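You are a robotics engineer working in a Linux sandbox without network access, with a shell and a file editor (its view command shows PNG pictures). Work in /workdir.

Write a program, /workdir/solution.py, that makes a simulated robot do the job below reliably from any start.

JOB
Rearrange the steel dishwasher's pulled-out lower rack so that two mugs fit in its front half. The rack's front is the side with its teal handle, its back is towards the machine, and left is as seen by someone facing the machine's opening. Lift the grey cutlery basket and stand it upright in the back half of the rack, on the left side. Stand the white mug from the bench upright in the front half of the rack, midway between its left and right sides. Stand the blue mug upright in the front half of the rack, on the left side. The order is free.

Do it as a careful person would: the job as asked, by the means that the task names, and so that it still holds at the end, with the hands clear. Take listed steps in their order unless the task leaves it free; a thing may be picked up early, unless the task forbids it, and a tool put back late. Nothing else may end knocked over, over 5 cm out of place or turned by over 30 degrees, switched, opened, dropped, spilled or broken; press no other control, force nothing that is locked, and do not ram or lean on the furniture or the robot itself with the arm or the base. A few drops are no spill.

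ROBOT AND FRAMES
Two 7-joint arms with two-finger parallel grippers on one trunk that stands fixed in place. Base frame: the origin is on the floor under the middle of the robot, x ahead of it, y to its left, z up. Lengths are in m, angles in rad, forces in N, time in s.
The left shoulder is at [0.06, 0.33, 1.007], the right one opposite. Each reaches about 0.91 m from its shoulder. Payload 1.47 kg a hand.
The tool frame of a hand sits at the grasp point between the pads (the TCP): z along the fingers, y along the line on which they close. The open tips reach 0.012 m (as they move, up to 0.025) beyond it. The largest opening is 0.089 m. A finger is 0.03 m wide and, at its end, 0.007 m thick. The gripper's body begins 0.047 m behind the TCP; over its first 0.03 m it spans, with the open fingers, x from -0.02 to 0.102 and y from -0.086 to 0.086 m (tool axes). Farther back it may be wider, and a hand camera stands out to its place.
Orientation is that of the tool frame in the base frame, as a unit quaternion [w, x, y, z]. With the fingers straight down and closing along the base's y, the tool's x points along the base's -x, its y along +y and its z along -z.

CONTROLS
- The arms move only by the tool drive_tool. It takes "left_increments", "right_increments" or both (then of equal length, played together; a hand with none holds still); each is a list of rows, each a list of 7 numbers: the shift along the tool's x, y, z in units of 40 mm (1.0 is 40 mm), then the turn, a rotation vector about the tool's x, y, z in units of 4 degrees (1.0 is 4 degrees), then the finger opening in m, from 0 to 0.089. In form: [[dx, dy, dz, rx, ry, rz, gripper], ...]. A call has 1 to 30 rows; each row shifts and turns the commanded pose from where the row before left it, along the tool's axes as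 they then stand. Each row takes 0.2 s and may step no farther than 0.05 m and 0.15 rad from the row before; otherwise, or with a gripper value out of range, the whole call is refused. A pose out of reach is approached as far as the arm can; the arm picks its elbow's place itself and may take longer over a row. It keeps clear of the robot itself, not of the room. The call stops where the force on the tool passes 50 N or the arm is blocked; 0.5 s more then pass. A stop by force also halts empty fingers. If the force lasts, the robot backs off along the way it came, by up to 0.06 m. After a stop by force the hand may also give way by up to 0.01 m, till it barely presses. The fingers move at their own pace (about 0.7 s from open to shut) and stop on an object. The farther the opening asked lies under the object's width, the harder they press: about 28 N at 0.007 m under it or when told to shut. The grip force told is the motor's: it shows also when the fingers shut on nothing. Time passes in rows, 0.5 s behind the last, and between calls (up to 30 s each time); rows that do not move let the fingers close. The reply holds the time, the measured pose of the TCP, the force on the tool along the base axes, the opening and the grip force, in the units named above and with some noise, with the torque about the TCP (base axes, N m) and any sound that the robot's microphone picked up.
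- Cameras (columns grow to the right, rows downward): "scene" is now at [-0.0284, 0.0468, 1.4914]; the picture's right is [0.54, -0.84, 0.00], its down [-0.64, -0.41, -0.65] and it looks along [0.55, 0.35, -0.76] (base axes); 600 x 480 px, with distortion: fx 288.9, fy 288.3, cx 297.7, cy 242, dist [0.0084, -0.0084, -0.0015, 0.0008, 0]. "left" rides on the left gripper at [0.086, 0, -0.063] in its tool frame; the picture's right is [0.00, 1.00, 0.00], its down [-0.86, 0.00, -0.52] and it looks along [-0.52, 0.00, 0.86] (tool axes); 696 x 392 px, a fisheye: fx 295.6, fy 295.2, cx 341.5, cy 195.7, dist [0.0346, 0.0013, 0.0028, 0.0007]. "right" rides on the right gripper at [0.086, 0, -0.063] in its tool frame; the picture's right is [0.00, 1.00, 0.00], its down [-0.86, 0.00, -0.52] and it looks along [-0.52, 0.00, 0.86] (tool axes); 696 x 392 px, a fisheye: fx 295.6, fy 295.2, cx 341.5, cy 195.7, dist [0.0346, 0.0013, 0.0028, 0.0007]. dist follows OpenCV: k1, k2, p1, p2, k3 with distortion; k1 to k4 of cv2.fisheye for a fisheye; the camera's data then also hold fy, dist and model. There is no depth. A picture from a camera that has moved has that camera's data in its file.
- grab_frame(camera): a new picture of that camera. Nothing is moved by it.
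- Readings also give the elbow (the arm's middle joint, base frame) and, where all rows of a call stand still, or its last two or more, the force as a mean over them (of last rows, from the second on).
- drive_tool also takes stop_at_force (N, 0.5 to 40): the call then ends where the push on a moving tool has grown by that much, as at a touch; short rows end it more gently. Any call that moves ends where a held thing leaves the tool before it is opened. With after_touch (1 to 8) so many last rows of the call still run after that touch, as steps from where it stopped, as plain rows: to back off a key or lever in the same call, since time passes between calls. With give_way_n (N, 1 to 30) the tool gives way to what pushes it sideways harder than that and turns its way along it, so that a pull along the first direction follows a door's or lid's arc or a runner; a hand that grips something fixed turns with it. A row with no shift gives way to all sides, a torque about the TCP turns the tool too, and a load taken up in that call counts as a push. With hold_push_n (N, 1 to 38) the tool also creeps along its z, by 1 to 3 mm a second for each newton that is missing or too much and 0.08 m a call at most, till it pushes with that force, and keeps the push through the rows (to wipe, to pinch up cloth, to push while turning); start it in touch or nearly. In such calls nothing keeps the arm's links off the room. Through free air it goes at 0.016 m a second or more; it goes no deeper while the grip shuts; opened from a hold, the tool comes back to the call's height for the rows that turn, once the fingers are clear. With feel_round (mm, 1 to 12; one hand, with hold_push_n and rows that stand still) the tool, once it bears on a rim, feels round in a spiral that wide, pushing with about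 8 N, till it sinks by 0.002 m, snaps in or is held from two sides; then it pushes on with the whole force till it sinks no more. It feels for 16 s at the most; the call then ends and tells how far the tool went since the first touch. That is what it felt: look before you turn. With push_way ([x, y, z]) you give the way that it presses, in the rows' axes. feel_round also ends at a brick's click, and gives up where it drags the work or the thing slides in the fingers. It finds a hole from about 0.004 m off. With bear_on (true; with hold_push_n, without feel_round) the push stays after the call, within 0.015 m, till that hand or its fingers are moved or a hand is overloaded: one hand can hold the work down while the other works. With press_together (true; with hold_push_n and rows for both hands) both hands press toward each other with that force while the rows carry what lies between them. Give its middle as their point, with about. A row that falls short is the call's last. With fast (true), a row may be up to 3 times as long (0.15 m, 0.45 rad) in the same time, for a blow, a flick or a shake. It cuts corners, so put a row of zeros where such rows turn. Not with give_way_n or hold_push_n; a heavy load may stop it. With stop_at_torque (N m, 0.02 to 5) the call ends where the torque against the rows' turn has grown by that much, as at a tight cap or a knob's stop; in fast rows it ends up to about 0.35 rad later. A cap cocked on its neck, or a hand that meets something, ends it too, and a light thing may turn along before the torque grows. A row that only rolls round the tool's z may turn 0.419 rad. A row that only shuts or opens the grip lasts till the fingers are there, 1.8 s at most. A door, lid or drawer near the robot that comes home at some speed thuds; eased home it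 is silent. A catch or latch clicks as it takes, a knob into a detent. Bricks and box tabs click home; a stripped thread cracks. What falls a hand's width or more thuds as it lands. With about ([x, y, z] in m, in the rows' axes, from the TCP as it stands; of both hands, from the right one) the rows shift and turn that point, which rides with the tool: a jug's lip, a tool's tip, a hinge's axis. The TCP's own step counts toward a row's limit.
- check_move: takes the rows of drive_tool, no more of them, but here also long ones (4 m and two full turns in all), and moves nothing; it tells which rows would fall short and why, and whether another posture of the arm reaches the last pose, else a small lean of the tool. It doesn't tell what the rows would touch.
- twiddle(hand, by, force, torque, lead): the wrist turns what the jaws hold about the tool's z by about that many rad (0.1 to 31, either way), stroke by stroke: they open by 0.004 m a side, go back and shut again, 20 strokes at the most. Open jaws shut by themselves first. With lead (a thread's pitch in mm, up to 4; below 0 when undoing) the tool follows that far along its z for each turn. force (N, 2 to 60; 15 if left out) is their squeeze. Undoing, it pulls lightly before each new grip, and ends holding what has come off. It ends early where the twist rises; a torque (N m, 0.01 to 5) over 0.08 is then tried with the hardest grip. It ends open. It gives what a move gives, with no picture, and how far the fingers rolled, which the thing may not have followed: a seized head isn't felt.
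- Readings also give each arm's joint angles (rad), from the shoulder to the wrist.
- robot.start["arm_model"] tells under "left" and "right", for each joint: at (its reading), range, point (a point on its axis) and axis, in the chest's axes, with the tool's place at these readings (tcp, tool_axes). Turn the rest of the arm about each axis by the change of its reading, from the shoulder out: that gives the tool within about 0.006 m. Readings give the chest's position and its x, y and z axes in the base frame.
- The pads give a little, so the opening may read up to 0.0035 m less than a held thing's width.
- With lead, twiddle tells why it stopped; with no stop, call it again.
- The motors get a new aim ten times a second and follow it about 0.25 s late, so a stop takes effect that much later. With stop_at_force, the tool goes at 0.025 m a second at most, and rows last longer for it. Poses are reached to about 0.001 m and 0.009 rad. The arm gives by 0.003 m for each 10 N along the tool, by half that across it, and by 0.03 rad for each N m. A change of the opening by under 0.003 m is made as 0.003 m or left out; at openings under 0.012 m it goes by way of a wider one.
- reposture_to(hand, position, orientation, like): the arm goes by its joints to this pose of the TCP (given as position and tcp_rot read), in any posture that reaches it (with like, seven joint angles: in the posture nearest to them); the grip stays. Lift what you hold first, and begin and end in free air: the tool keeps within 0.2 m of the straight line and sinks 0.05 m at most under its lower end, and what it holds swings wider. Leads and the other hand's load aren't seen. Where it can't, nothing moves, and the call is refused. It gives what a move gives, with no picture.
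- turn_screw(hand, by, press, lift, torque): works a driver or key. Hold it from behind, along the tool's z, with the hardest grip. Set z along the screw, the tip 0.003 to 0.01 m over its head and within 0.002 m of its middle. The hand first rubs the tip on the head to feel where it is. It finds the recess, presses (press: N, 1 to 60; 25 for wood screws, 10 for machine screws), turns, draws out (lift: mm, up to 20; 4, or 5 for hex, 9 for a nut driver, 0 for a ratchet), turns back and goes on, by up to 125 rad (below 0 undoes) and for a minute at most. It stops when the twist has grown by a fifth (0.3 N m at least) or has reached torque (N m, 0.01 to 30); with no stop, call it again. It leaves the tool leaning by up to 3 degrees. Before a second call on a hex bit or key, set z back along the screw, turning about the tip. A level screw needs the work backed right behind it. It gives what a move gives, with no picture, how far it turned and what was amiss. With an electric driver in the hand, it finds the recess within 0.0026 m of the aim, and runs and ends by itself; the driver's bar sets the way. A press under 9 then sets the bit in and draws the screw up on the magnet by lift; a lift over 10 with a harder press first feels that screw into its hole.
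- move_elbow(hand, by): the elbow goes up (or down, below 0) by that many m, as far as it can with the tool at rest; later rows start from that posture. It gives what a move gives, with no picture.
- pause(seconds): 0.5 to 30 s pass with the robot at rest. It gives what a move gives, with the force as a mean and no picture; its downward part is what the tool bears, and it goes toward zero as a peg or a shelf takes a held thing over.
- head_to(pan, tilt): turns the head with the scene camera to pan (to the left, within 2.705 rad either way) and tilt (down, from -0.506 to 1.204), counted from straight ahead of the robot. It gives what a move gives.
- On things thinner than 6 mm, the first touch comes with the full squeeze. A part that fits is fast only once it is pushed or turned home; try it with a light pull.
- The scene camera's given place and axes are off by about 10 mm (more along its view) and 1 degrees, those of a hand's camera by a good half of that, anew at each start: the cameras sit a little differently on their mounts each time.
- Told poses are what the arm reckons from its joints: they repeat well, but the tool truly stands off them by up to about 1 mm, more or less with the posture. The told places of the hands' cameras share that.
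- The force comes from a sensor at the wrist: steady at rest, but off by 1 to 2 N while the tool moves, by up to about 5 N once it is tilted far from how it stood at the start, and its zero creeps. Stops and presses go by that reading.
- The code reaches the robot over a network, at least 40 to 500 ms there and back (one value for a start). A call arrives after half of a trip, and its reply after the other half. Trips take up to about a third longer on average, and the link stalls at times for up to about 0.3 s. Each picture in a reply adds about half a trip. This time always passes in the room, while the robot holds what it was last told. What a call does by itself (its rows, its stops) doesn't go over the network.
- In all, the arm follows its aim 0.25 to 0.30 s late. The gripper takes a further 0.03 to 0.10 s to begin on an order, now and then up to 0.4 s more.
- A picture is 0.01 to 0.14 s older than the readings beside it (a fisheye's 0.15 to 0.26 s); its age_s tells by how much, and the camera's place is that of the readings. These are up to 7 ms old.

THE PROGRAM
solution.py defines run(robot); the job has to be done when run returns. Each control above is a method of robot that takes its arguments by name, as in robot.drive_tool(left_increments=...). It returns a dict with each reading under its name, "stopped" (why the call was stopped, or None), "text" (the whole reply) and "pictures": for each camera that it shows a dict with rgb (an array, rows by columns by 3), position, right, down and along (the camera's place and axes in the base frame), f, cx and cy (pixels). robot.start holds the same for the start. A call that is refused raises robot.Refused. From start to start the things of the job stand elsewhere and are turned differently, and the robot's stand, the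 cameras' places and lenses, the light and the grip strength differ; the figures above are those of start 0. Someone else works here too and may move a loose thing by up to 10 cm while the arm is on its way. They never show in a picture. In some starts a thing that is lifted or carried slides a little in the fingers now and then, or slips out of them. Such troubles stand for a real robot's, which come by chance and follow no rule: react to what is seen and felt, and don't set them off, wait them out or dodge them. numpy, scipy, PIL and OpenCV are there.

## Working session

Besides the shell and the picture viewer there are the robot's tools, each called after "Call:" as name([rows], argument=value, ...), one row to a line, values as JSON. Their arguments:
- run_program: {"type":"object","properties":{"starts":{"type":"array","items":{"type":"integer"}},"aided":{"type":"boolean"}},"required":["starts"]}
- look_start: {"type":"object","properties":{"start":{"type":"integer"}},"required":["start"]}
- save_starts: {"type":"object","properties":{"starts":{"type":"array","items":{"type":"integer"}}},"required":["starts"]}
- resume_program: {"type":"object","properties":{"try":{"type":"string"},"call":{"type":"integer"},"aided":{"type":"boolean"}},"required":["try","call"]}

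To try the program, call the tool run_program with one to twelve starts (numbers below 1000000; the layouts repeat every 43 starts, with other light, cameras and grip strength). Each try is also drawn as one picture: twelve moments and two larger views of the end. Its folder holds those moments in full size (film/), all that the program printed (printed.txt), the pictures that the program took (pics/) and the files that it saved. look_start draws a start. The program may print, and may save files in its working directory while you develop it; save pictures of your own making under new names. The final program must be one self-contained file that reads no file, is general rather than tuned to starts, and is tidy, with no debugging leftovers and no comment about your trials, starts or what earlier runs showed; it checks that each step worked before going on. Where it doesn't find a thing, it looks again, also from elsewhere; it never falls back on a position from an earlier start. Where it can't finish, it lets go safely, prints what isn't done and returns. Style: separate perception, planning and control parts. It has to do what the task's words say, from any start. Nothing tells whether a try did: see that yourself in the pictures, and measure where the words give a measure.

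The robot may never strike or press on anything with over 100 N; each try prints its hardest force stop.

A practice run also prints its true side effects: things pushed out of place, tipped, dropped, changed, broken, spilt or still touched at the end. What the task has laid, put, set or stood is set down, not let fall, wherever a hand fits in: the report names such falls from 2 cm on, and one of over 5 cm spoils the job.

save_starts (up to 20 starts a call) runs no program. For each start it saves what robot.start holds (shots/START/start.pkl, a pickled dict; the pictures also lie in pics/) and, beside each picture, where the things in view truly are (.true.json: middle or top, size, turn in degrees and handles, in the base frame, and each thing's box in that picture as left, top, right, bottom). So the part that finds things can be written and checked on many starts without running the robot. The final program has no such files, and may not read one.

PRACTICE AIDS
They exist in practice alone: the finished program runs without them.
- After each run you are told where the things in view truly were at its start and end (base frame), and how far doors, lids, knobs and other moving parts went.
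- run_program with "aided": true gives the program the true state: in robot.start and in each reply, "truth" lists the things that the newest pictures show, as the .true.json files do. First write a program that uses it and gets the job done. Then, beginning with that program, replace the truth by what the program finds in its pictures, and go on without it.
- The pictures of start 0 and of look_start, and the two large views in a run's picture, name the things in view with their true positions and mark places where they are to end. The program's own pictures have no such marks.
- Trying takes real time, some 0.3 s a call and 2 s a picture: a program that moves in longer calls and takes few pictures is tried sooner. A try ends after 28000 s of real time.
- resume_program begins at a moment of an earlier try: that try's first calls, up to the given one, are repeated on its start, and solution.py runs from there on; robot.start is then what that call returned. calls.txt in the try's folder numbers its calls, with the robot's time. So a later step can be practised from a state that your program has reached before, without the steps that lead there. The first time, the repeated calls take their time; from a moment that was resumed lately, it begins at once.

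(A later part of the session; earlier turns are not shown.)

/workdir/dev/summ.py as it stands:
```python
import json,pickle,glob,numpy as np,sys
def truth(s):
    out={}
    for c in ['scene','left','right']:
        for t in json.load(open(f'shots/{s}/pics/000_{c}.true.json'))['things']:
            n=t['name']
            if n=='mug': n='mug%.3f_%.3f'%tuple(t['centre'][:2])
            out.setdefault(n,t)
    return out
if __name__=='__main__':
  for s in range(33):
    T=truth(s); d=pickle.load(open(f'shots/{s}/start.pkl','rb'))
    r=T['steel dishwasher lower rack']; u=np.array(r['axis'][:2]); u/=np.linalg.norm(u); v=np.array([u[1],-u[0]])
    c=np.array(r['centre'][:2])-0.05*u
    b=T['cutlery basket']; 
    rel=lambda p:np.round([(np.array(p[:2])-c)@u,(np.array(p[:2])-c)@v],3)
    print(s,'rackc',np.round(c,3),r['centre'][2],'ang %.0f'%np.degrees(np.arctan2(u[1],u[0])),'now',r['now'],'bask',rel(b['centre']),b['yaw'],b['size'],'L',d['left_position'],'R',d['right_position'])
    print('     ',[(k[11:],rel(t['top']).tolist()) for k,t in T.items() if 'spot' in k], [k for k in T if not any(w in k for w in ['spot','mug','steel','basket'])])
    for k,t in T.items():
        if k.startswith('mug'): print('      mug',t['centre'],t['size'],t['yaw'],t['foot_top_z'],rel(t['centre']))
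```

```bash
cd /workdir; cat src/b_perc.py; cat dev/load.py; cat dev/base.py; cat dev/e4.py
```

```text
# ======================================================================================
# Perception
# ======================================================================================

class View:
    """A picture with its camera. `mount` corrects where the camera sits on the hand."""

    def __init__(self, picture, mount=np.zeros(6)):
        axes = np.array([picture["right"], picture["down"], picture["along"]], float).T
        self.told = Pose(picture["position"], Rotation.from_matrix(axes).as_matrix())
        self.pose = self.told.nudged(mount)
        self.focal = np.array([picture["f"], picture.get("fy", picture["f"])])
        self.centre = np.array([picture["cx"], picture["cy"]])
        self.distortion = np.array(picture.get("dist", np.zeros(5)), float)
        self.fisheye = picture.get("model") == "fisheye"
        rgb = cv2.GaussianBlur(np.asarray(picture["rgb"], np.float32), (0, 0), 0.6)
        red, green, blue = np.moveaxis(rgb, -1, 0)
        level = rgb.max(axis=-1) + 12.0
        self.shade = np.log(rgb.mean(axis=-1) + 15.0)
        self.teal = np.clip((np.minimum(green, blue) - red - 0.7 * abs(green - blue)) / level * 6 - 0.1, 0, 1)
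        self.blue = np.clip((blue - 0.5 * (red + green) - 0.5 * abs(green - red) ** 0) / level * 5 - 1.0, 0, 1) * (blue > 1.25 * green)
        self.open = np.zeros(self.shade.shape, np.float32)
        self.open[2:-2, 2:-2] = 1.0
        if self.fisheye:
            rows, columns = np.indices(self.shade.shape)
            self.open *= np.hypot(columns - self.centre[0], rows - self.centre[1]) < 0.475 * rgb.shape[1]

    def project(self, points, pose=None):
        pose = pose or self.pose
        x, y, z = np.moveaxis((points - pose.p) @ pose.R, -1, 0)
        k = self.distortion
        if self.fisheye:
            radius = np.hypot(x, y) + 1e-12
            angle = np.arctan2(radius, z)
            scale = angle * np.polyval([*k[3::-1], 1.0], angle ** 2) / radius
            flat = np.stack([x * scale, y * scale], -1)
        else:
            x, y = (np.clip(c / np.maximum(z, 1e-6), -1.6, 1.6) for c in (x, y))
            r2 = x * x + y * y
            scale = np.polyval([k[4], k[1], k[0], 1.0], r2)
            flat = np.stack([x * scale + 2 * k[2] * x * y + k[3] * (r2 + 2 * x * x),
                             y * scale + 2 * k[3] * x * y + k[2] * (r2 + 2 * y * y)], -1)
        return flat * self.focal + self.centre

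    def read(self, layer, points):
        """The values of a layer of the picture at these points; nan where they are out of sight."""
        pixels = self.project(points).astype(np.float32)
        flat = pixels.reshape(len(pixels), -1, 2)
        values, seen = (cv2.remap(image, flat, None, cv2.INTER_LINEAR) for image in (layer, self.open))
        return np.where(seen > 0.99, values, np.nan).reshape(pixels.shape[:-1])

    def without(self, *clouds):
        """This view with the outlines of these point clouds counted as out of sight."""
        other = object.__new__(View)
        other.__dict__.update(self.__dict__, open=self.open.copy())
        for cloud in clouds:
            outline = cv2.convexHull(self.project(cloud).astype(np.int32))
            cv2.fillConvexPoly(other.open, outline, 0.0)
            cv2.polylines(other.open, [outline], True, 0.0, 5)
        return other


def hand_view(picture, tool, opening, mount=np.zeros(6)):
    """The view of a hand's camera, less what the fingers hide."""
    return View(picture, mount).without(*(tool(box_skin(*box)) for box in finger_boxes(opening)))


def mean_seen(values, least=1):
    seen = values[~np.isnan(values)]
    return seen.mean() if len(seen) >= least else np.nan


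def sweep(view, lines, frame, half, layer=None, cap=0.25, step=0.002):
    """Slides the lines over the frame's x and y, by up to `half`, and scores how well they show.

    Returns the local bests as (score, pose), the best first.
    """
    layer = view.shade if layer is None else layer
    gap = 1.15 * lines.width
    span = (np.array(half) / step).astype(int)
    pad = np.ceil((abs(lines.points[:, :2]).max(axis=0) + gap) / step).astype(int) + 1
    xs, ys = (step * np.arange(-n, n + 1) for n in span + pad)
    total = np.zeros(2 * span + 1, np.float32)

    def window(plane, point):
        i, j = np.round(point[:2] / step).astype(int) + pad
        return plane[i:i + total.shape[0], j:j + total.shape[1]]

    def ridge(plane, point, offset):
        return window(plane, point) - (window(plane, point + offset) + window(plane, point - offset)) / 2

    for z in np.unique(lines.points[:, 2]):
        plane = view.read(layer, frame(np.stack(np.meshgrid(xs, ys, [z], indexing="ij"), -1)[:, :, 0]))
        level = lines.points[:, 2] == z
        for point, along in zip(lines.points[level], lines.along[level]):
            across = ridge(plane, point, gap * np.cross(UP, along))
            if lines.may_be_dark:
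                across = np.maximum(across, -0.7 * across)
            evidence = np.clip(across, -cap / 2, cap)
            if layer is view.shade:
                evidence -= np.minimum(abs(ridge(plane, point, gap * along)), cap)
            total += np.nan_to_num(evidence)
    total /= cap * len(lines.points)
    peaks = np.argwhere(total == maximum_filter(total, 7))
    peaks = peaks[np.argsort(-total[tuple(peaks.T)])[:12]]
    return [(total[tuple(at)], frame @ Pose([*((at - span) * step), 0.0])) for at in peaks]


def trace(view, lines, pose, reach):
    """Looks across each point of the lines for the stroke, up to `reach` to either side.

    Returns which points are in sight and which were found, with the pixel found and the
    direction across the stroke in the picture.
    """
    step, blur = 0.0004, 0.42 * lines.width
    points, along = pose(lines.points), lines.along @ pose.R.T
    across = unit(np.cross(along, points - view.pose.p))
    count, margin = int(reach / step), int(2.5 * blur / step)
    offsets = step * np.arange(-count - margin, count + margin + 1)
    strip = points[:, None] + offsets[:, None] * across[:, None]
    profile = np.mean([view.read(view.shade, strip + t * along[:, None]) for t in (-0.002, 0.0, 0.002)], axis=0)
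    seen = ~np.isnan(profile).any(axis=1)
    profile = np.nan_to_num(profile - profile[:, [count + margin]])
    response = -gaussian_filter1d(profile, blur / step, order=2, mode="nearest")[:, margin:-margin] * (blur / step) ** 2
    if lines.may_be_dark:
        response = np.maximum(response, -0.7 * response)
    best = response.argmax(axis=1)
    found = seen & (best > 0) & (best < 2 * count) & (response.max(axis=1) > 0.02)
    pixels = view.project(strip[np.arange(len(best)), best + margin])
    run = unit(view.project(points + 0.002 * along) - view.project(points))
    return seen, found, pixels, np.c_[-run[:, 1], run[:, 0]]


@dataclass
class Fit:
    pose: Pose
    support: float
    coverage: float
    mount: np.ndarray


def align(views, lines, pose, freedom, pivot=None, reaches=(0.005, 0.003, 0.002), mount_freedom=None):
    """Fits the lines to the pictures, starting from `pose`.

    `freedom` tells how far the thing may be off along and about the axes of `pivot` (by default
    its own). With `mount_freedom`, the camera's seat on the hand is fitted too.
    """
    pivot = pivot or pose
    local = pivot.inverse() @ pose
    scale = np.r_[freedom, np.zeros(6) if mount_freedom is None else mount_freedom]
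    free = scale > 0

    def state(x):
        change = np.zeros(12)
        change[free] = x * scale[free]
        cameras = [view.pose if mount_freedom is None else view.told.nudged(change[6:]) for view in views]
        return pivot.nudged(change[:6]) @ local, cameras, change[6:]

    def misses(x, traces):
        """How far, in mm, each stroke found lies from where it is expected."""
        now, cameras, _ = state(x)
        parts = []
        for view, camera, (_, found, pixels, across) in zip(views, cameras, traces):
            points = now(lines.points[found])
            error = ((view.project(points, camera) - pixels[found]) * across[found]).sum(axis=1)
            parts.append(1000 * error * np.linalg.norm(points - camera.p, axis=1) / view.focal[0])
        return np.concatenate(parts)

    x = np.zeros(free.sum())
    for reach in reaches:
        now, cameras, _ = state(x)
        for view, camera in zip(views, cameras):
            view.pose = camera
        traces = [trace(view, lines, now, reach) for view in views]
        x = least_squares(lambda x: np.r_[misses(x, traces), 0.3 * x], x, loss="cauchy", f_scale=200 * reach + 0.2).x
    seen = sum(t[0].sum() for t in traces)
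    now, _, mount = state(x)
    return Fit(now, (abs(misses(x, traces)) < 1.0).sum() / max(seen, 1), seen / len(views) / len(lines.points), mount)


LEVEL_FREEDOM = (0.01, 0.01, 0.0, 0.0, 0.0, 0.03)


def wire_direction(view):
    """The direction, up to quarter turns, in which most strokes run at the height of the rack."""
    steps = np.arange(-0.35, 0.35, 0.002)
    grid = np.stack(np.meshgrid(steps, steps, [0.0], indexing="ij"), -1)[:, :, 0]
    centre = [*(view.pose.p + 0.25 * view.pose.R[:, 2])[:2], RACK_HEIGHT]

    def order(yaw):
        plane = view.read(view.shade, Pose.upright(centre, yaw)(grid))
        total = 0.0
        for rows in (plane, plane.T):
            ridges = np.nan_to_num(np.clip(2 * rows[2:-2] - rows[:-4] - rows[4:], -0.4, 0.4))
            total += (ridges.mean(axis=1) ** 2).sum()
        return total

    return max(np.radians(np.arange(0.0, 90.0)), key=order), centre


def grip_evidence(views, rack):
    """How teal the pictures are where the rack's handle would be."""
    shares = [mean_seen(view.read(cv2.dilate(view.teal, np.ones((9, 9))), rack(RACK_GRIP)), 4) for view in views]
    return np.nanmax([0.0, *shares])


def spot_rack(view, other_views=()):
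    """The rack's rough pose from a picture that shows a part of its floor, or None."""
    yaw, centre = wire_direction(view)
    choices = []
    for quarter in range(4):
        frame = Pose.upright(centre, yaw + quarter * np.pi / 2)
        for score, pose in sweep(view, RACK_WIRES, frame, (0.36, 0.36), cap=0.15)[:3]:
            choices.append((score * (1.0 + 0.5 * grip_evidence([view, *other_views], pose)), pose))
    fit = align([view], RACK_WIRES, max(choices, key=lambda choice: choice[0])[1], LEVEL_FREEDOM)
    print('DBG spot', np.round(sorted([c[0] for c in choices])[::-1][:4], 3), round(fit.support, 2), round(fit.coverage, 2), round(grip_evidence([view, *other_views], fit.pose), 2))
    return fit.pose if fit.support > 0.3 and fit.coverage > 0.15 else None


import sys,json,pickle,glob,time,cv2,numpy as np
sys.path.insert(0,'dev')
np.set_printoptions(suppress=True,precision=4,linewidth=160)
import os
src=''.join(open(f).read() for f in sorted(glob.glob('src/*.py')))
exec(compile(src,'all_src','exec'))
from summ import truth
def tool_of(d,side='left'):
    w,x,y,z=d[side+'_tcp_rot']; return Pose(d[side+'_position'],Rotation.from_quat([x,y,z,w]).as_matrix())
def true_rack(s):
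    r=truth(s%43)['steel dishwasher lower rack']; return Pose.upright([*r['centre'][:2],0.837],np.radians(-15))@Pose([-0.0495,0,0])
def pic(path):
    d=json.load(open(path+'.json')); d['rgb']=cv2.imread(path+'.png')[...,::-1].copy(); return d
CAMR=np.array([[0,1,0],[-0.8552,0,-0.5184],[-0.5184,0,0.8552]]).T
def hv(path,opening,mount=np.zeros(6)):
    d=pic(path); v=View(d); tool=v.told@Pose([0.0863,0,-0.0633],CAMR).inverse()
    h=hand_view(d,tool,opening,mount); h.rgb=d['rgb']; h.tool=tool; return h
def draw(v,clouds,scale=1.0):
    im=v.rgb[...,::-1].copy(); im[v.open<0.5]=im[v.open<0.5]//2+np.array([60,0,60],np.uint8)
    im=cv2.resize(im,None,fx=scale,fy=scale,interpolation=cv2.INTER_CUBIC)
    for c,col in zip(clouds,[(0,0,255),(0,255,0),(255,255,0),(0,255,255)]*3):
        for p in v.project(c).reshape(-1,2): cv2.circle(im,(int((p[0]+.5)*scale),int((p[1]+.5)*scale)),1,col,-1)
    return im
import numpy as np, cv2, pickle
from scipy.spatial.transform import Rotation as Rot

def quat_to_mat(q):
    return Rot.from_quat([q[1], q[2], q[3], q[0]]).as_matrix()
def mat_to_quat(R):
    x,y,z,w = Rot.from_matrix(R).as_quat(); return [w,x,y,z]
def down(yaw, lean=0.0):
    """tool x points along heading yaw; lean>0 tips the fingers toward +x (camera looks more straight down)"""
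    c,s=np.cos(yaw),np.sin(yaw)
    R=np.array([[c,s,0],[s,-c,0],[0,0,-1.0]])
    return R@Rot.from_rotvec([0,lean,0]).as_matrix()
class Arm:
    def __init__(s, robot, side):
        s.robot=robot; s.side=side; s.last=robot.start; s.grip=0.089
    @property
    def pos(s): return np.array(s.last[s.side+'_position'])
    @property
    def rot(s): return quat_to_mat(s.last[s.side+'_tcp_rot'])
    def rows(s,way,step=0.035,turn=0.12):
        p,R=s.pos,s.rot; rows=[]
        for (p1,R1) in way:
            p1=np.array(p1,float)
            rv=Rot.from_matrix(R.T@R1).as_rotvec()
            n=max(1,int(np.ceil(max(np.linalg.norm(p1-p)/step,np.linalg.norm(rv)/turn))))
            d=(p1-p)/n; dR=Rot.from_rotvec(rv/n).as_matrix()
            for i in range(n):
                rows.append([*(R.T@d/0.04),*(rv/n/np.radians(4)),s.grip]); R=R@dR
            p=p1
        return [[float(x) for x in r] for r in rows]
    def drive(s,rows,**k):
        for i in range(0,len(rows),30):
            s.last=s.robot.drive_tool(**{s.side+'_increments':rows[i:i+30]},**k)
            if s.last['stopped']: print('STOP',s.last['stopped']); break
        return s.last
    def go(s,p,R,step=0.035,**k):
        r=s.drive(s.rows([(p,R)],step),**k)
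        print(s.side,'t',r['time_s'],'err',np.round(s.pos-p,4),np.round(np.degrees(Rot.from_matrix(s.rot.T@R).magnitude()),2),'q',r[s.side+'_joint angles'],'elb',r[s.side+'_elbow'],'F',r[s.side+'_ft_force'],list(r.get('pictures',{})))
        return r
def rack_truth(truth):
    r=[t for t in truth if t['name']=='steel dishwasher lower rack'][0]
    a=np.radians(-15); u=np.array([np.cos(a),np.sin(a),0]); v=np.array([u[1],-u[0],0])
    c=np.array([*r['centre'][:2],0])-0.05*u
    return c,u,v,a
def run(robot):
    L=Arm(robot,'left')
    c,u,v,a=rack_truth([{'name':'steel dishwasher lower rack','centre':[0.358,0.7397]}])
    W=lambda U,V,Z:c+U*u+V*v+[0,0,Z]
    def snap(cam='left'): return robot.grab_frame(camera=cam)
    def turn(p,y0,y1):
        n=int(abs(y1-y0)//60)+1; p0=L.pos
        r=L.drive(L.rows([(p0+(np.array(p)-p0)*k/n,down(np.radians(y0+(y1-y0)*k/n))) for k in range(1,n+1)]))
        print('turn',np.round(L.pos-p,4),r['left_joint angles'],r['left_gripper_width'])
    y=165; d=lambda t:np.array([np.cos(np.radians(t)),np.sin(np.radians(t)),0])
    for m,h,side,V in (([0.44,0.307,0],44,1,0.004),([0.483,0.003,0],176,1,0.15)):
        ax=m-0.019*d(h); p=ax-0.0355*d(h); yaw=h+90*side
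        if yaw>180: yaw-=360
        L.grip=0.04
        turn(p+[0,0,1.085],y,yaw); R=down(np.radians(yaw))
        R2=down(np.radians(yaw),0.4); L.go(ax+[0,0,1.03]-R2@[0.086,0,-0.063],R2); snap()
        L.go(p+[0,0,0.87],R); snap()
        L.go(p+[0,0,0.795],R,step=0.02,stop_at_force=8); snap()
        L.grip=0.0; r=L.drive([[0]*7]); print('grip',r['left_gripper_width'],r['left_grasp_force'],r['left_ft_force'],r['left_moment']); snap()
        L.go(p+[0,0,1.085],R); snap()
        y=165; turn(W(0.18,V+0.0355,1.085),yaw,y); R=down(np.radians(y)); snap()
        L.go(W(0.199,V+0.0355,1.01),R); snap()
        L.go(W(0.199,V+0.0355,0.945),R,step=0.01,stop_at_force=5)
        L.go(W(0.192,V+0.0355,0.935),R,step=0.01,stop_at_force=5); snap()
        r=L.go(W(0.192,V+0.0355,0.91),R,step=0.005,stop_at_force=5); print('z',L.pos,r['left_gripper_width'])
        r=robot.pause(seconds=0.5); print(r['left_mean force'],r['left_moment']); snap()
        L.grip=0.025; L.drive([[0]*6+[0.025]]); snap()
        L.go(L.pos+[0,0,0.15],R); robot.pause(seconds=5); g=snap(); print([t for t in g['truth'] if t['name']=='mug'])
```

```bash
cd /workdir; cat dev/mont.py dev/summ.py dev/kin.py dev/t8.py dev/t7.py; ls runs/008_start1/pics | head -50; ls shots/0 shots/0/pics; cat runs/008_start1/calls.txt | cut -c1-150 | head -100
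```

```text
import sys,cv2,numpy as np
def mont(files,cols,out,scale=1.0,labels=None):
    ims=[cv2.imread(f) if isinstance(f,str) else f for f in files]
    ims=[cv2.resize(i,None,fx=scale,fy=scale,interpolation=cv2.INTER_AREA if scale<1 else cv2.INTER_CUBIC) for i in ims]
    h=max(i.shape[0] for i in ims); w=max(i.shape[1] for i in ims)
    rows=(len(ims)+cols-1)//cols
    M=np.zeros((rows*h,cols*w,3),np.uint8)
    for k,i in enumerate(ims):
        i=i.copy()
        if labels: cv2.putText(i,str(labels[k]),(5,18),0,0.6,(0,255,255),2)
        M[k//cols*h:k//cols*h+i.shape[0],k%cols*w:k%cols*w+i.shape[1]]=i
    cv2.imwrite(out,M)
if __name__=='__main__':
    out=sys.argv[1]; cols=int(sys.argv[2]); sc=float(sys.argv[3]); fs=sys.argv[4:]
    mont(fs,cols,out,sc,labels=[f.split('/')[-3]+'/'+f.split('/')[-1][:-4] if f.count('/')>=2 else f for f in fs])
import json,pickle,glob,numpy as np,sys
def truth(s):
    out={}
    for c in ['scene','left','right']:
        for t in json.load(open(f'shots/{s}/pics/000_{c}.true.json'))['things']:
            n=t['name']
            if n=='mug': n='mug%.3f_%.3f'%tuple(t['centre'][:2])
            out.setdefault(n,t)
    return out
if __name__=='__main__':
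  for s in range(33):
    T=truth(s); d=pickle.load(open(f'shots/{s}/start.pkl','rb'))
    r=T['steel dishwasher lower rack']; u=np.array(r['axis'][:2]); u/=np.linalg.norm(u); v=np.array([u[1],-u[0]])
    c=np.array(r['centre'][:2])-0.05*u
    b=T['cutlery basket']; 
    rel=lambda p:np.round([(np.array(p[:2])-c)@u,(np.array(p[:2])-c)@v],3)
    print(s,'rackc',np.round(c,3),r['centre'][2],'ang %.0f'%np.degrees(np.arctan2(u[1],u[0])),'now',r['now'],'bask',rel(b['centre']),b['yaw'],b['size'],'L',d['left_position'],'R',d['right_position'])
    print('     ',[(k[11:],rel(t['top']).tolist()) for k,t in T.items() if 'spot' in k], [k for k in T if not any(w in k for w in ['spot','mug','steel','basket'])])
    for k,t in T.items():
        if k.startswith('mug'): print('      mug',t['centre'],t['size'],t['yaw'],t['foot_top_z'],rel(t['centre']))
import numpy as np
from scipy.spatial.transform import Rotation as Rot
def rodr(ax,a):
    K=np.array([[0,-ax[2],ax[1]],[ax[2],0,-ax[0]],[-ax[1],ax[0],0]]); return np.eye(3)+np.sin(a)*K+(1-np.cos(a))*K@K
class Kin:
    def __init__(s,start,side='left'):
        m=start['arm_model'][side]; s.at=np.array(m['at']); s.rng=np.array(m['range'])
        s.pt=np.array(m['point'])+start['chest position']; s.ax=np.array(m['axis']); s.ax/=np.linalg.norm(s.ax,axis=1,keepdims=True)
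        s.tcp=np.array(m['tcp'])+start['chest position']; s.R0=np.array(m['tool_axes']).T
    def fk(s,q):
        R=np.eye(3); t=np.zeros(3); P=[]; A=[]
        for i in range(7):
            P.append(R@s.pt[i]+t); A.append(R@s.ax[i])
            Ri=rodr(s.ax[i],q[i]-s.at[i]); t=t+R@(s.pt[i]-Ri@s.pt[i]); R=R@Ri
        return R@s.tcp+t,R@s.R0,np.array(P),np.array(A)
    def ik(s,p,R,q,it=60,rest=None):
        q=np.array(q,float)
        for _ in range(it):
            p0,R0,P,A=s.fk(q)
            e=np.r_[p-p0,0.3*Rot.from_matrix(R@R0.T).as_rotvec()]
            J=np.r_[np.cross(A,p0-P).T,0.3*A.T]
            Ji=J.T@np.linalg.inv(J@J.T+1e-4*np.eye(6)); dq=Ji@e
            if rest is not None: dq+=(np.eye(7)-Ji@J)@(rest(q))*0.3
            dq*=min(1,0.3/max(abs(dq).max(),1e-9)); q=np.clip(q+dq,s.rng[:,0],s.rng[:,1])
            if abs(dq).max()<1e-4: break
        return q,np.linalg.norm(e)
exec(open('dev/load.py').read())
for s in range(33):
    d=pickle.load(open(f'shots/{s}/start.pkl','rb')); t=time.time()
    v=hand_view(d['pictures']['left'],tool_of(d),0.089)
    r=spot_rack(v,[View(d['pictures']['scene']),hand_view(d['pictures']['right'],tool_of(d,'right'),0.089)])
    e=true_rack(s).inverse()@r if r else None
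    print(s,None if e is None else (e.p,round(np.degrees(e.yaw),1)),round(time.time()-t,1))
import sys; sys.path.insert(0,'dev')
from cam import *; from mont import mont
x=np.load('dev/x1.npy')
d=lambda t:np.array([np.cos(np.radians(t)),np.sin(np.radians(t)),0])
ims=[]
def view(run,n,ax,h,axes,r0,r1,third):
    c=load(f'runs/{run}/pics/{n:03d}_left',x[:6]); F=Frame(ax,np.radians(h)); im=ortho(c,F,axes,r0,r1,third,res=0.0003)
    ims.append(im)
w=np.array([0.44,0.307,0])-0.019*d(44); b=np.array([0.483,0.003,0])-0.019*d(176)
view('008_start1',53,w,44,(0,1),(-0.05,0.1),(-0.06,0.06),0.805)
view('008_start1',88,b,176,(0,1),(-0.05,0.1),(-0.06,0.06),0.805)
view('007_start1',83,b,176,(0,2),(-0.05,0.1),(0.82,0.70),0)
view('007_start1',86,b,176,(0,2),(-0.05,0.1),(0.82,0.70),0)
mont(ims,4,'v/a.png'); ims=[]
F=Frame([0.3102,0.7525],np.radians(-15))
ims.append(ortho(load('runs/006_start1/pics/007_left',x[:6]),F,(0,1),(-0.03,0.3),(-0.13,0.1),0.966,res=0.0005))
ims.append(ortho(load('runs/006_start1/pics/007_left',x[:6]),F,(0,1),(-0.03,0.3),(-0.13,0.1),1.04,res=0.0005))
ims.append(ortho(load('runs/006_start1/pics/017_left',x[:6]),F,(0,2),(-0.03,0.3),(1.07,0.84),-0.017,res=0.0005))
A=cv2.imread('v/a.png'); mont(ims,3,'v/b.png'); B=cv2.imread('v/b.png'); W=max(A.shape[1],B.shape[1])
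cv2.imwrite('v/a.png',np.vstack([np.pad(i,((0,0),(0,W-i.shape[1]),(0,0))) for i in (A,B)]))
049_left.json
049_left.png
053_left.json
053_left.png
055_left.json
055_left.png
058_left.json
058_left.png
060_left.json
060_left.png
063_left.json
063_left.png
065_left.json
065_left.png
068_left.json
068_left.png
072_left.json
072_left.png
076_left.json
076_left.png
078_left.json
078_left.png
083_left.json
083_left.png
088_left.json
088_left.png
091_left.json
091_left.png
093_left.json
093_left.png
096_left.json
096_left.png
098_left.json
098_left.png
102_left.json
102_left.png
104_left.json
104_left.png
108_left.json
108_left.png
111_left.json
111_left.png
113_left.json
113_left.png
117_left.json
117_left.png
shots/0:
pics
start.pkl

shots/0/pics:
000_left.json
000_left.png
000_left.true.json
000_right.json
000_right.png
000_right.true.json
000_scene.json
000_scene.png
000_scene.true.json
1 3.0 s drive_tool
2 4.9 s drive_tool
3 6.6 s drive_tool
4 7.0 s grab_frame
5 9.2 s drive_tool
6 9.6 s grab_frame
7 12.1 s drive_tool
8 12.5 s grab_frame
9 16.4 s drive_tool
10 16.9 s grab_frame
11 20.8 s drive_tool
12 21.2 s grab_frame
13 23.1 s drive_tool
14 23.4 s grab_frame
15 25.1 s drive_tool
16 25.5 s grab_frame
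17 29.4 s drive_tool
18 29.8 s grab_frame
19 33.7 s drive_tool
20 34.1 s grab_frame
21 35.6 s drive_tool
22 36.0 s grab_frame
23 37.9 s drive_tool
24 38.2 s grab_frame
25 40.0 s drive_tool
26 40.4 s grab_frame
27 42.7 s drive_tool
28 44.1 s pause
29 44.5 s grab_frame
30 48.4 s drive_tool
31 48.8 s grab_frame
32 53.8 s drive_tool
33 54.2 s grab_frame
34 56.0 s drive_tool
35 56.4 s grab_frame
36 57.9 s drive_tool
37 60.2 s drive_tool
38 60.6 s grab_frame
39 63.6 s drive_tool
40 65.8 s drive_tool
41 66.2 s grab_frame
42 68.1 s drive_tool
43 68.5 s grab_frame
44 72.5 s drive_tool
45 73.0 s grab_frame
46 74.7 s drive_tool
47 75.1 s grab_frame
48 78.0 s drive_tool
49 78.5 s grab_frame
50 82.8 s drive_tool
51 83.2 s grab_frame
52 84.9 s drive_tool
53 85.3 s grab_frame
54 89.1 s drive_tool
55 90.6 s drive_tool
56 91.0 s grab_frame
57 93.1 s drive_tool
58 94.5 s pause
59 94.8 s grab_frame
60 97.2 s drive_tool
61 97.6 s grab_frame
62 99.7 s drive_tool
63 105.5 s pause
64 105.9 s grab_frame
65 113.0 s drive_tool
66 116.0 s drive_tool
67 118.0 s drive_tool
68 118.4 s grab_frame
69 120.5 s drive_tool
70 120.9 s grab_frame
71 125.0 s drive_tool
72 125.4 s grab_frame
73 127.1 s drive_tool
74 127.5 s grab_frame
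75 130.5 s drive_tool
76 130.9 s grab_frame
77 138.1 s drive_tool
78 140.9 s drive_tool
79 141.3 s grab_frame
80 143.0 s drive_tool
81 143.3 s grab_frame
82 147.0 s drive_tool
83 148.4 s drive_tool
84 148.8 s grab_frame
85 151.1 s drive_tool
86 152.5 s pause
87 152.9 s grab_frame
88 154.5 s drive_tool
89 154.9 s grab_frame
90 157.0 s drive_tool
91 162.9 s pause
92 163.3 s grab_frame
```

View /workdir/start0/pics/000_scene.png

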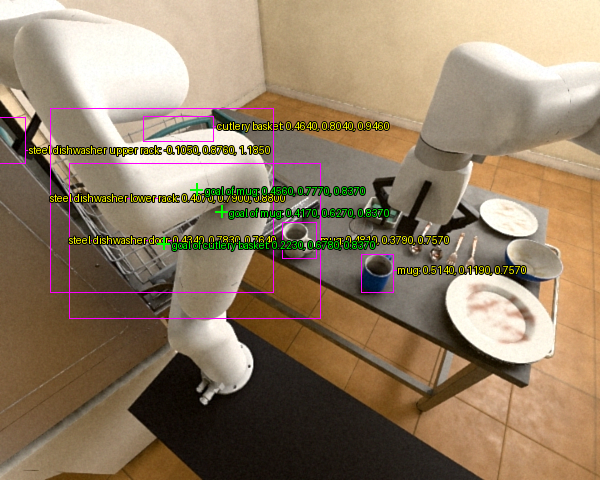

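```bash
cd /workdir; P=runs/008_start1/pics; python3 dev/mont.py v/a.png 3 0.75 $P/049_left.png $P/053_left.png $P/055_left.png $P/058_left.png $P/063_left.png $P/068_left.png $P/076_left.png $P/083_left.png $P/088_left.png $P/091_left.png $P/093_left.png $P/117_left.png; cat runs/008_start1/printed.txt | cut -c1-250 | tail -30; ls runs/008_start1
```

```text
left t 65.8 err [ 0.0015 -0.0002  0.0011] 0.33 q [-0.653, 0.204, 1.011, 1.957, -0.335, 1.457, 2.826] elb [0.156, 0.3479, 1.2879] F [0.0, -0.2, -0.1] []
left t 68.1 err [0.0002 0.0008 0.    ] 0.49 q [-0.648, -0.389, 0.829, 2.608, 0.377, 0.841, 2.217] elb [0.0209, 0.2519, 1.292] F [0.5, -0.2, 0.1] []
left t 72.5 err [-0.0001 -0.0006  0.0001] 0.25 q [-0.777, -0.106, 0.983, 2.69, 0.182, 0.515, 2.386] elb [0.089, 0.2971, 1.301] F [0.1, 0.1, 0.0] []
grip 0.0073 26.2 [0.4, -0.2, 0.8] [0.1, -0.11, -0.01]
left t 78.0 err [ 0.0021  0.0013 -0.0005] 0.61 q [-0.644, -0.557, 0.595, 2.11, 0.307, 1.52, 2.201] elb [-0.0171, 0.2358, 1.279] F [0.3, 0.1, -3.1] []
turn [-0.0006 -0.0002  0.0015] [-0.935, 0.206, 0.293, 1.454, -0.063, 1.491, 2.238] 0.0073
left t 84.9 err [0.0002 0.     0.0002] 0.18 q [-0.979, 0.25, 0.372, 1.625, -0.096, 1.286, 2.292] elb [0.1421, 0.4188, 1.279] F [-0.2, 0.2, -2.5] []
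left t 89.1 err [-0.0005 -0.0003 -0.0001] 0.52 q [-0.97, 0.283, 0.349, 1.765, -0.096, 1.114, 2.29] elb [0.1479, 0.4259, 1.275] F [0.1, 0.1, -3.0] []
left t 90.6 err [ 0.0003  0.0001 -0.0001] 0.26 q [-0.974, 0.276, 0.342, 1.805, -0.101, 1.075, 2.285] elb [0.1458, 0.425, 1.2759] F [0.1, 0.1, -3.3] []
STOP stopped in row 5 (left hand): the force on the tool changed by as much as was asked; the commanded pose now lies on the row's line, as far along as the tool got
left t 93.1 err [-0.      0.0003  0.0132] 0.37 q [-0.963, 0.288, 0.332, 1.822, -0.115, 1.047, 2.295] elb [0.149, 0.4281, 1.2741] F [0.1, 0.3, -2.2] []
z [0.4849 0.6651 0.9232] 0.0073
[-0.03, 0.31, -2.21] [-0.04, 0.06, 0.02]
left t 99.7 err [-0.0005  0.001  -0.0003] 0.33 q [-0.929, 0.234, 0.305, 1.461, -0.068, 1.459, 2.25] elb [0.142, 0.4138, 1.28] F [0.1, 0.0, -0.4] []
[{'name': 'mug', 'centre': [0.498, 0.716, 0.884], 'size': [0.116, 0.078, 0.095], 'yaw': 75.0, 'tilt': 0, 'foot_top_z': [0.837, 0.932], 'handles': [[0.512, 0.768, 0.892]]}, {'name': 'mug', 'centre': [0.483, 0.003, 0.757], 'size': [0.116, 0.078, 0.095]
turn [0.0014 0.0004 0.0015] [0.056, 0.527, 0.852, 1.145, -0.382, 1.63, -0.824] 0.0399
left t 118.0 err [ 0.0002  0.0002 -0.0011] 0.33 q [-0.63, 0.234, 1.108, 2.073, 0.216, 0.817, -1.326] elb [0.1612, 0.3459, 1.2869] F [0.0, 0.5, 0.1] []
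left t 120.5 err [-0.0011 -0.0012 -0.0001] 0.49 q [0.019, 0.583, 0.721, 1.688, -0.433, 1.04, -0.766] elb [0.253, 0.2922, 1.2299] F [-0.2, -0.2, -0.4] []
left t 125.0 err [ 0.0006  0.0002 -0.0003] 0.2 q [0.065, 0.696, 0.642, 1.731, -0.515, 0.892, -0.71] elb [0.2779, 0.2841, 1.2049] F [0.0, 0.0, 0.0] []
grip 0.0 21.9 [0.0, 0.0, 0.0] [0.0, 0.01, 0.0]
left t 130.5 err [-0.0003  0.0005  0.0002] 0.2 q [0.106, 0.48, 0.745, 1.176, -0.318, 1.597, -0.857] elb [0.225, 0.2771, 1.249] F [0.2, 0.2, -0.4] []
turn [0.0006 0.0001 0.0008] [-0.824, -0.192, 0.305, 1.895, 0.058, 1.429, 2.346] 0.0
left t 143.0 err [ 0.0001 -0.0005  0.    ] 0.24 q [-0.798, -0.138, 0.328, 2.058, 0.045, 1.213, 2.388] elb [0.0779, 0.3248, 1.3041] F [0.0, 0.0, -0.1] []
left t 147.0 err [-0.      0.0005 -0.0002] 0.21 q [-0.787, -0.082, 0.326, 2.196, 0.03, 1.025, 2.4] elb [0.0899, 0.3361, 1.3031] F [0.1, 0.1, -0.1] []
left t 148.4 err [-0.0001  0.0005  0.0005] 0.32 q [-0.791, -0.091, 0.319, 2.231, 0.031, 0.995, 2.396] elb [0.088, 0.3351, 1.3029] F [0.1, 0.1, -0.1] []
left t 151.1 err [ 0.0001 -0.0006 -0.0001] 0.45 q [-0.787, -0.054, 0.318, 2.272, 0.03, 0.92, 2.389] elb [0.096, 0.3418, 1.302] F [0.2, 0.0, -0.2] []
z [0.4473 0.5232 0.9099] 0.0
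[0.05, 0.02, -0.23] [-0.02, 0.0, -0.01]
left t 157.0 err [ 0.0002 -0.0008 -0.0003] 0.26 q [-0.771, -0.169, 0.284, 1.95, 0.047, 1.351, 2.375] elb [0.07, 0.32, 1.3039] F [0.1, 0.5, -0.4] []
[{'name': 'mug', 'centre': [0.498, 0.716, 0.884], 'size': [0.116, 0.078, 0.095], 'yaw': 75.0, 'tilt': 0, 'foot_top_z': [0.837, 0.932], 'handles': [[0.512, 0.768, 0.892]]}, {'name': 'mug', 'centre': [0.433, -0.024, 0.757], 'size': [0.116, 0.078, 0.095
calls.txt
film
film.png
pics
printed.txt
solution.py
```

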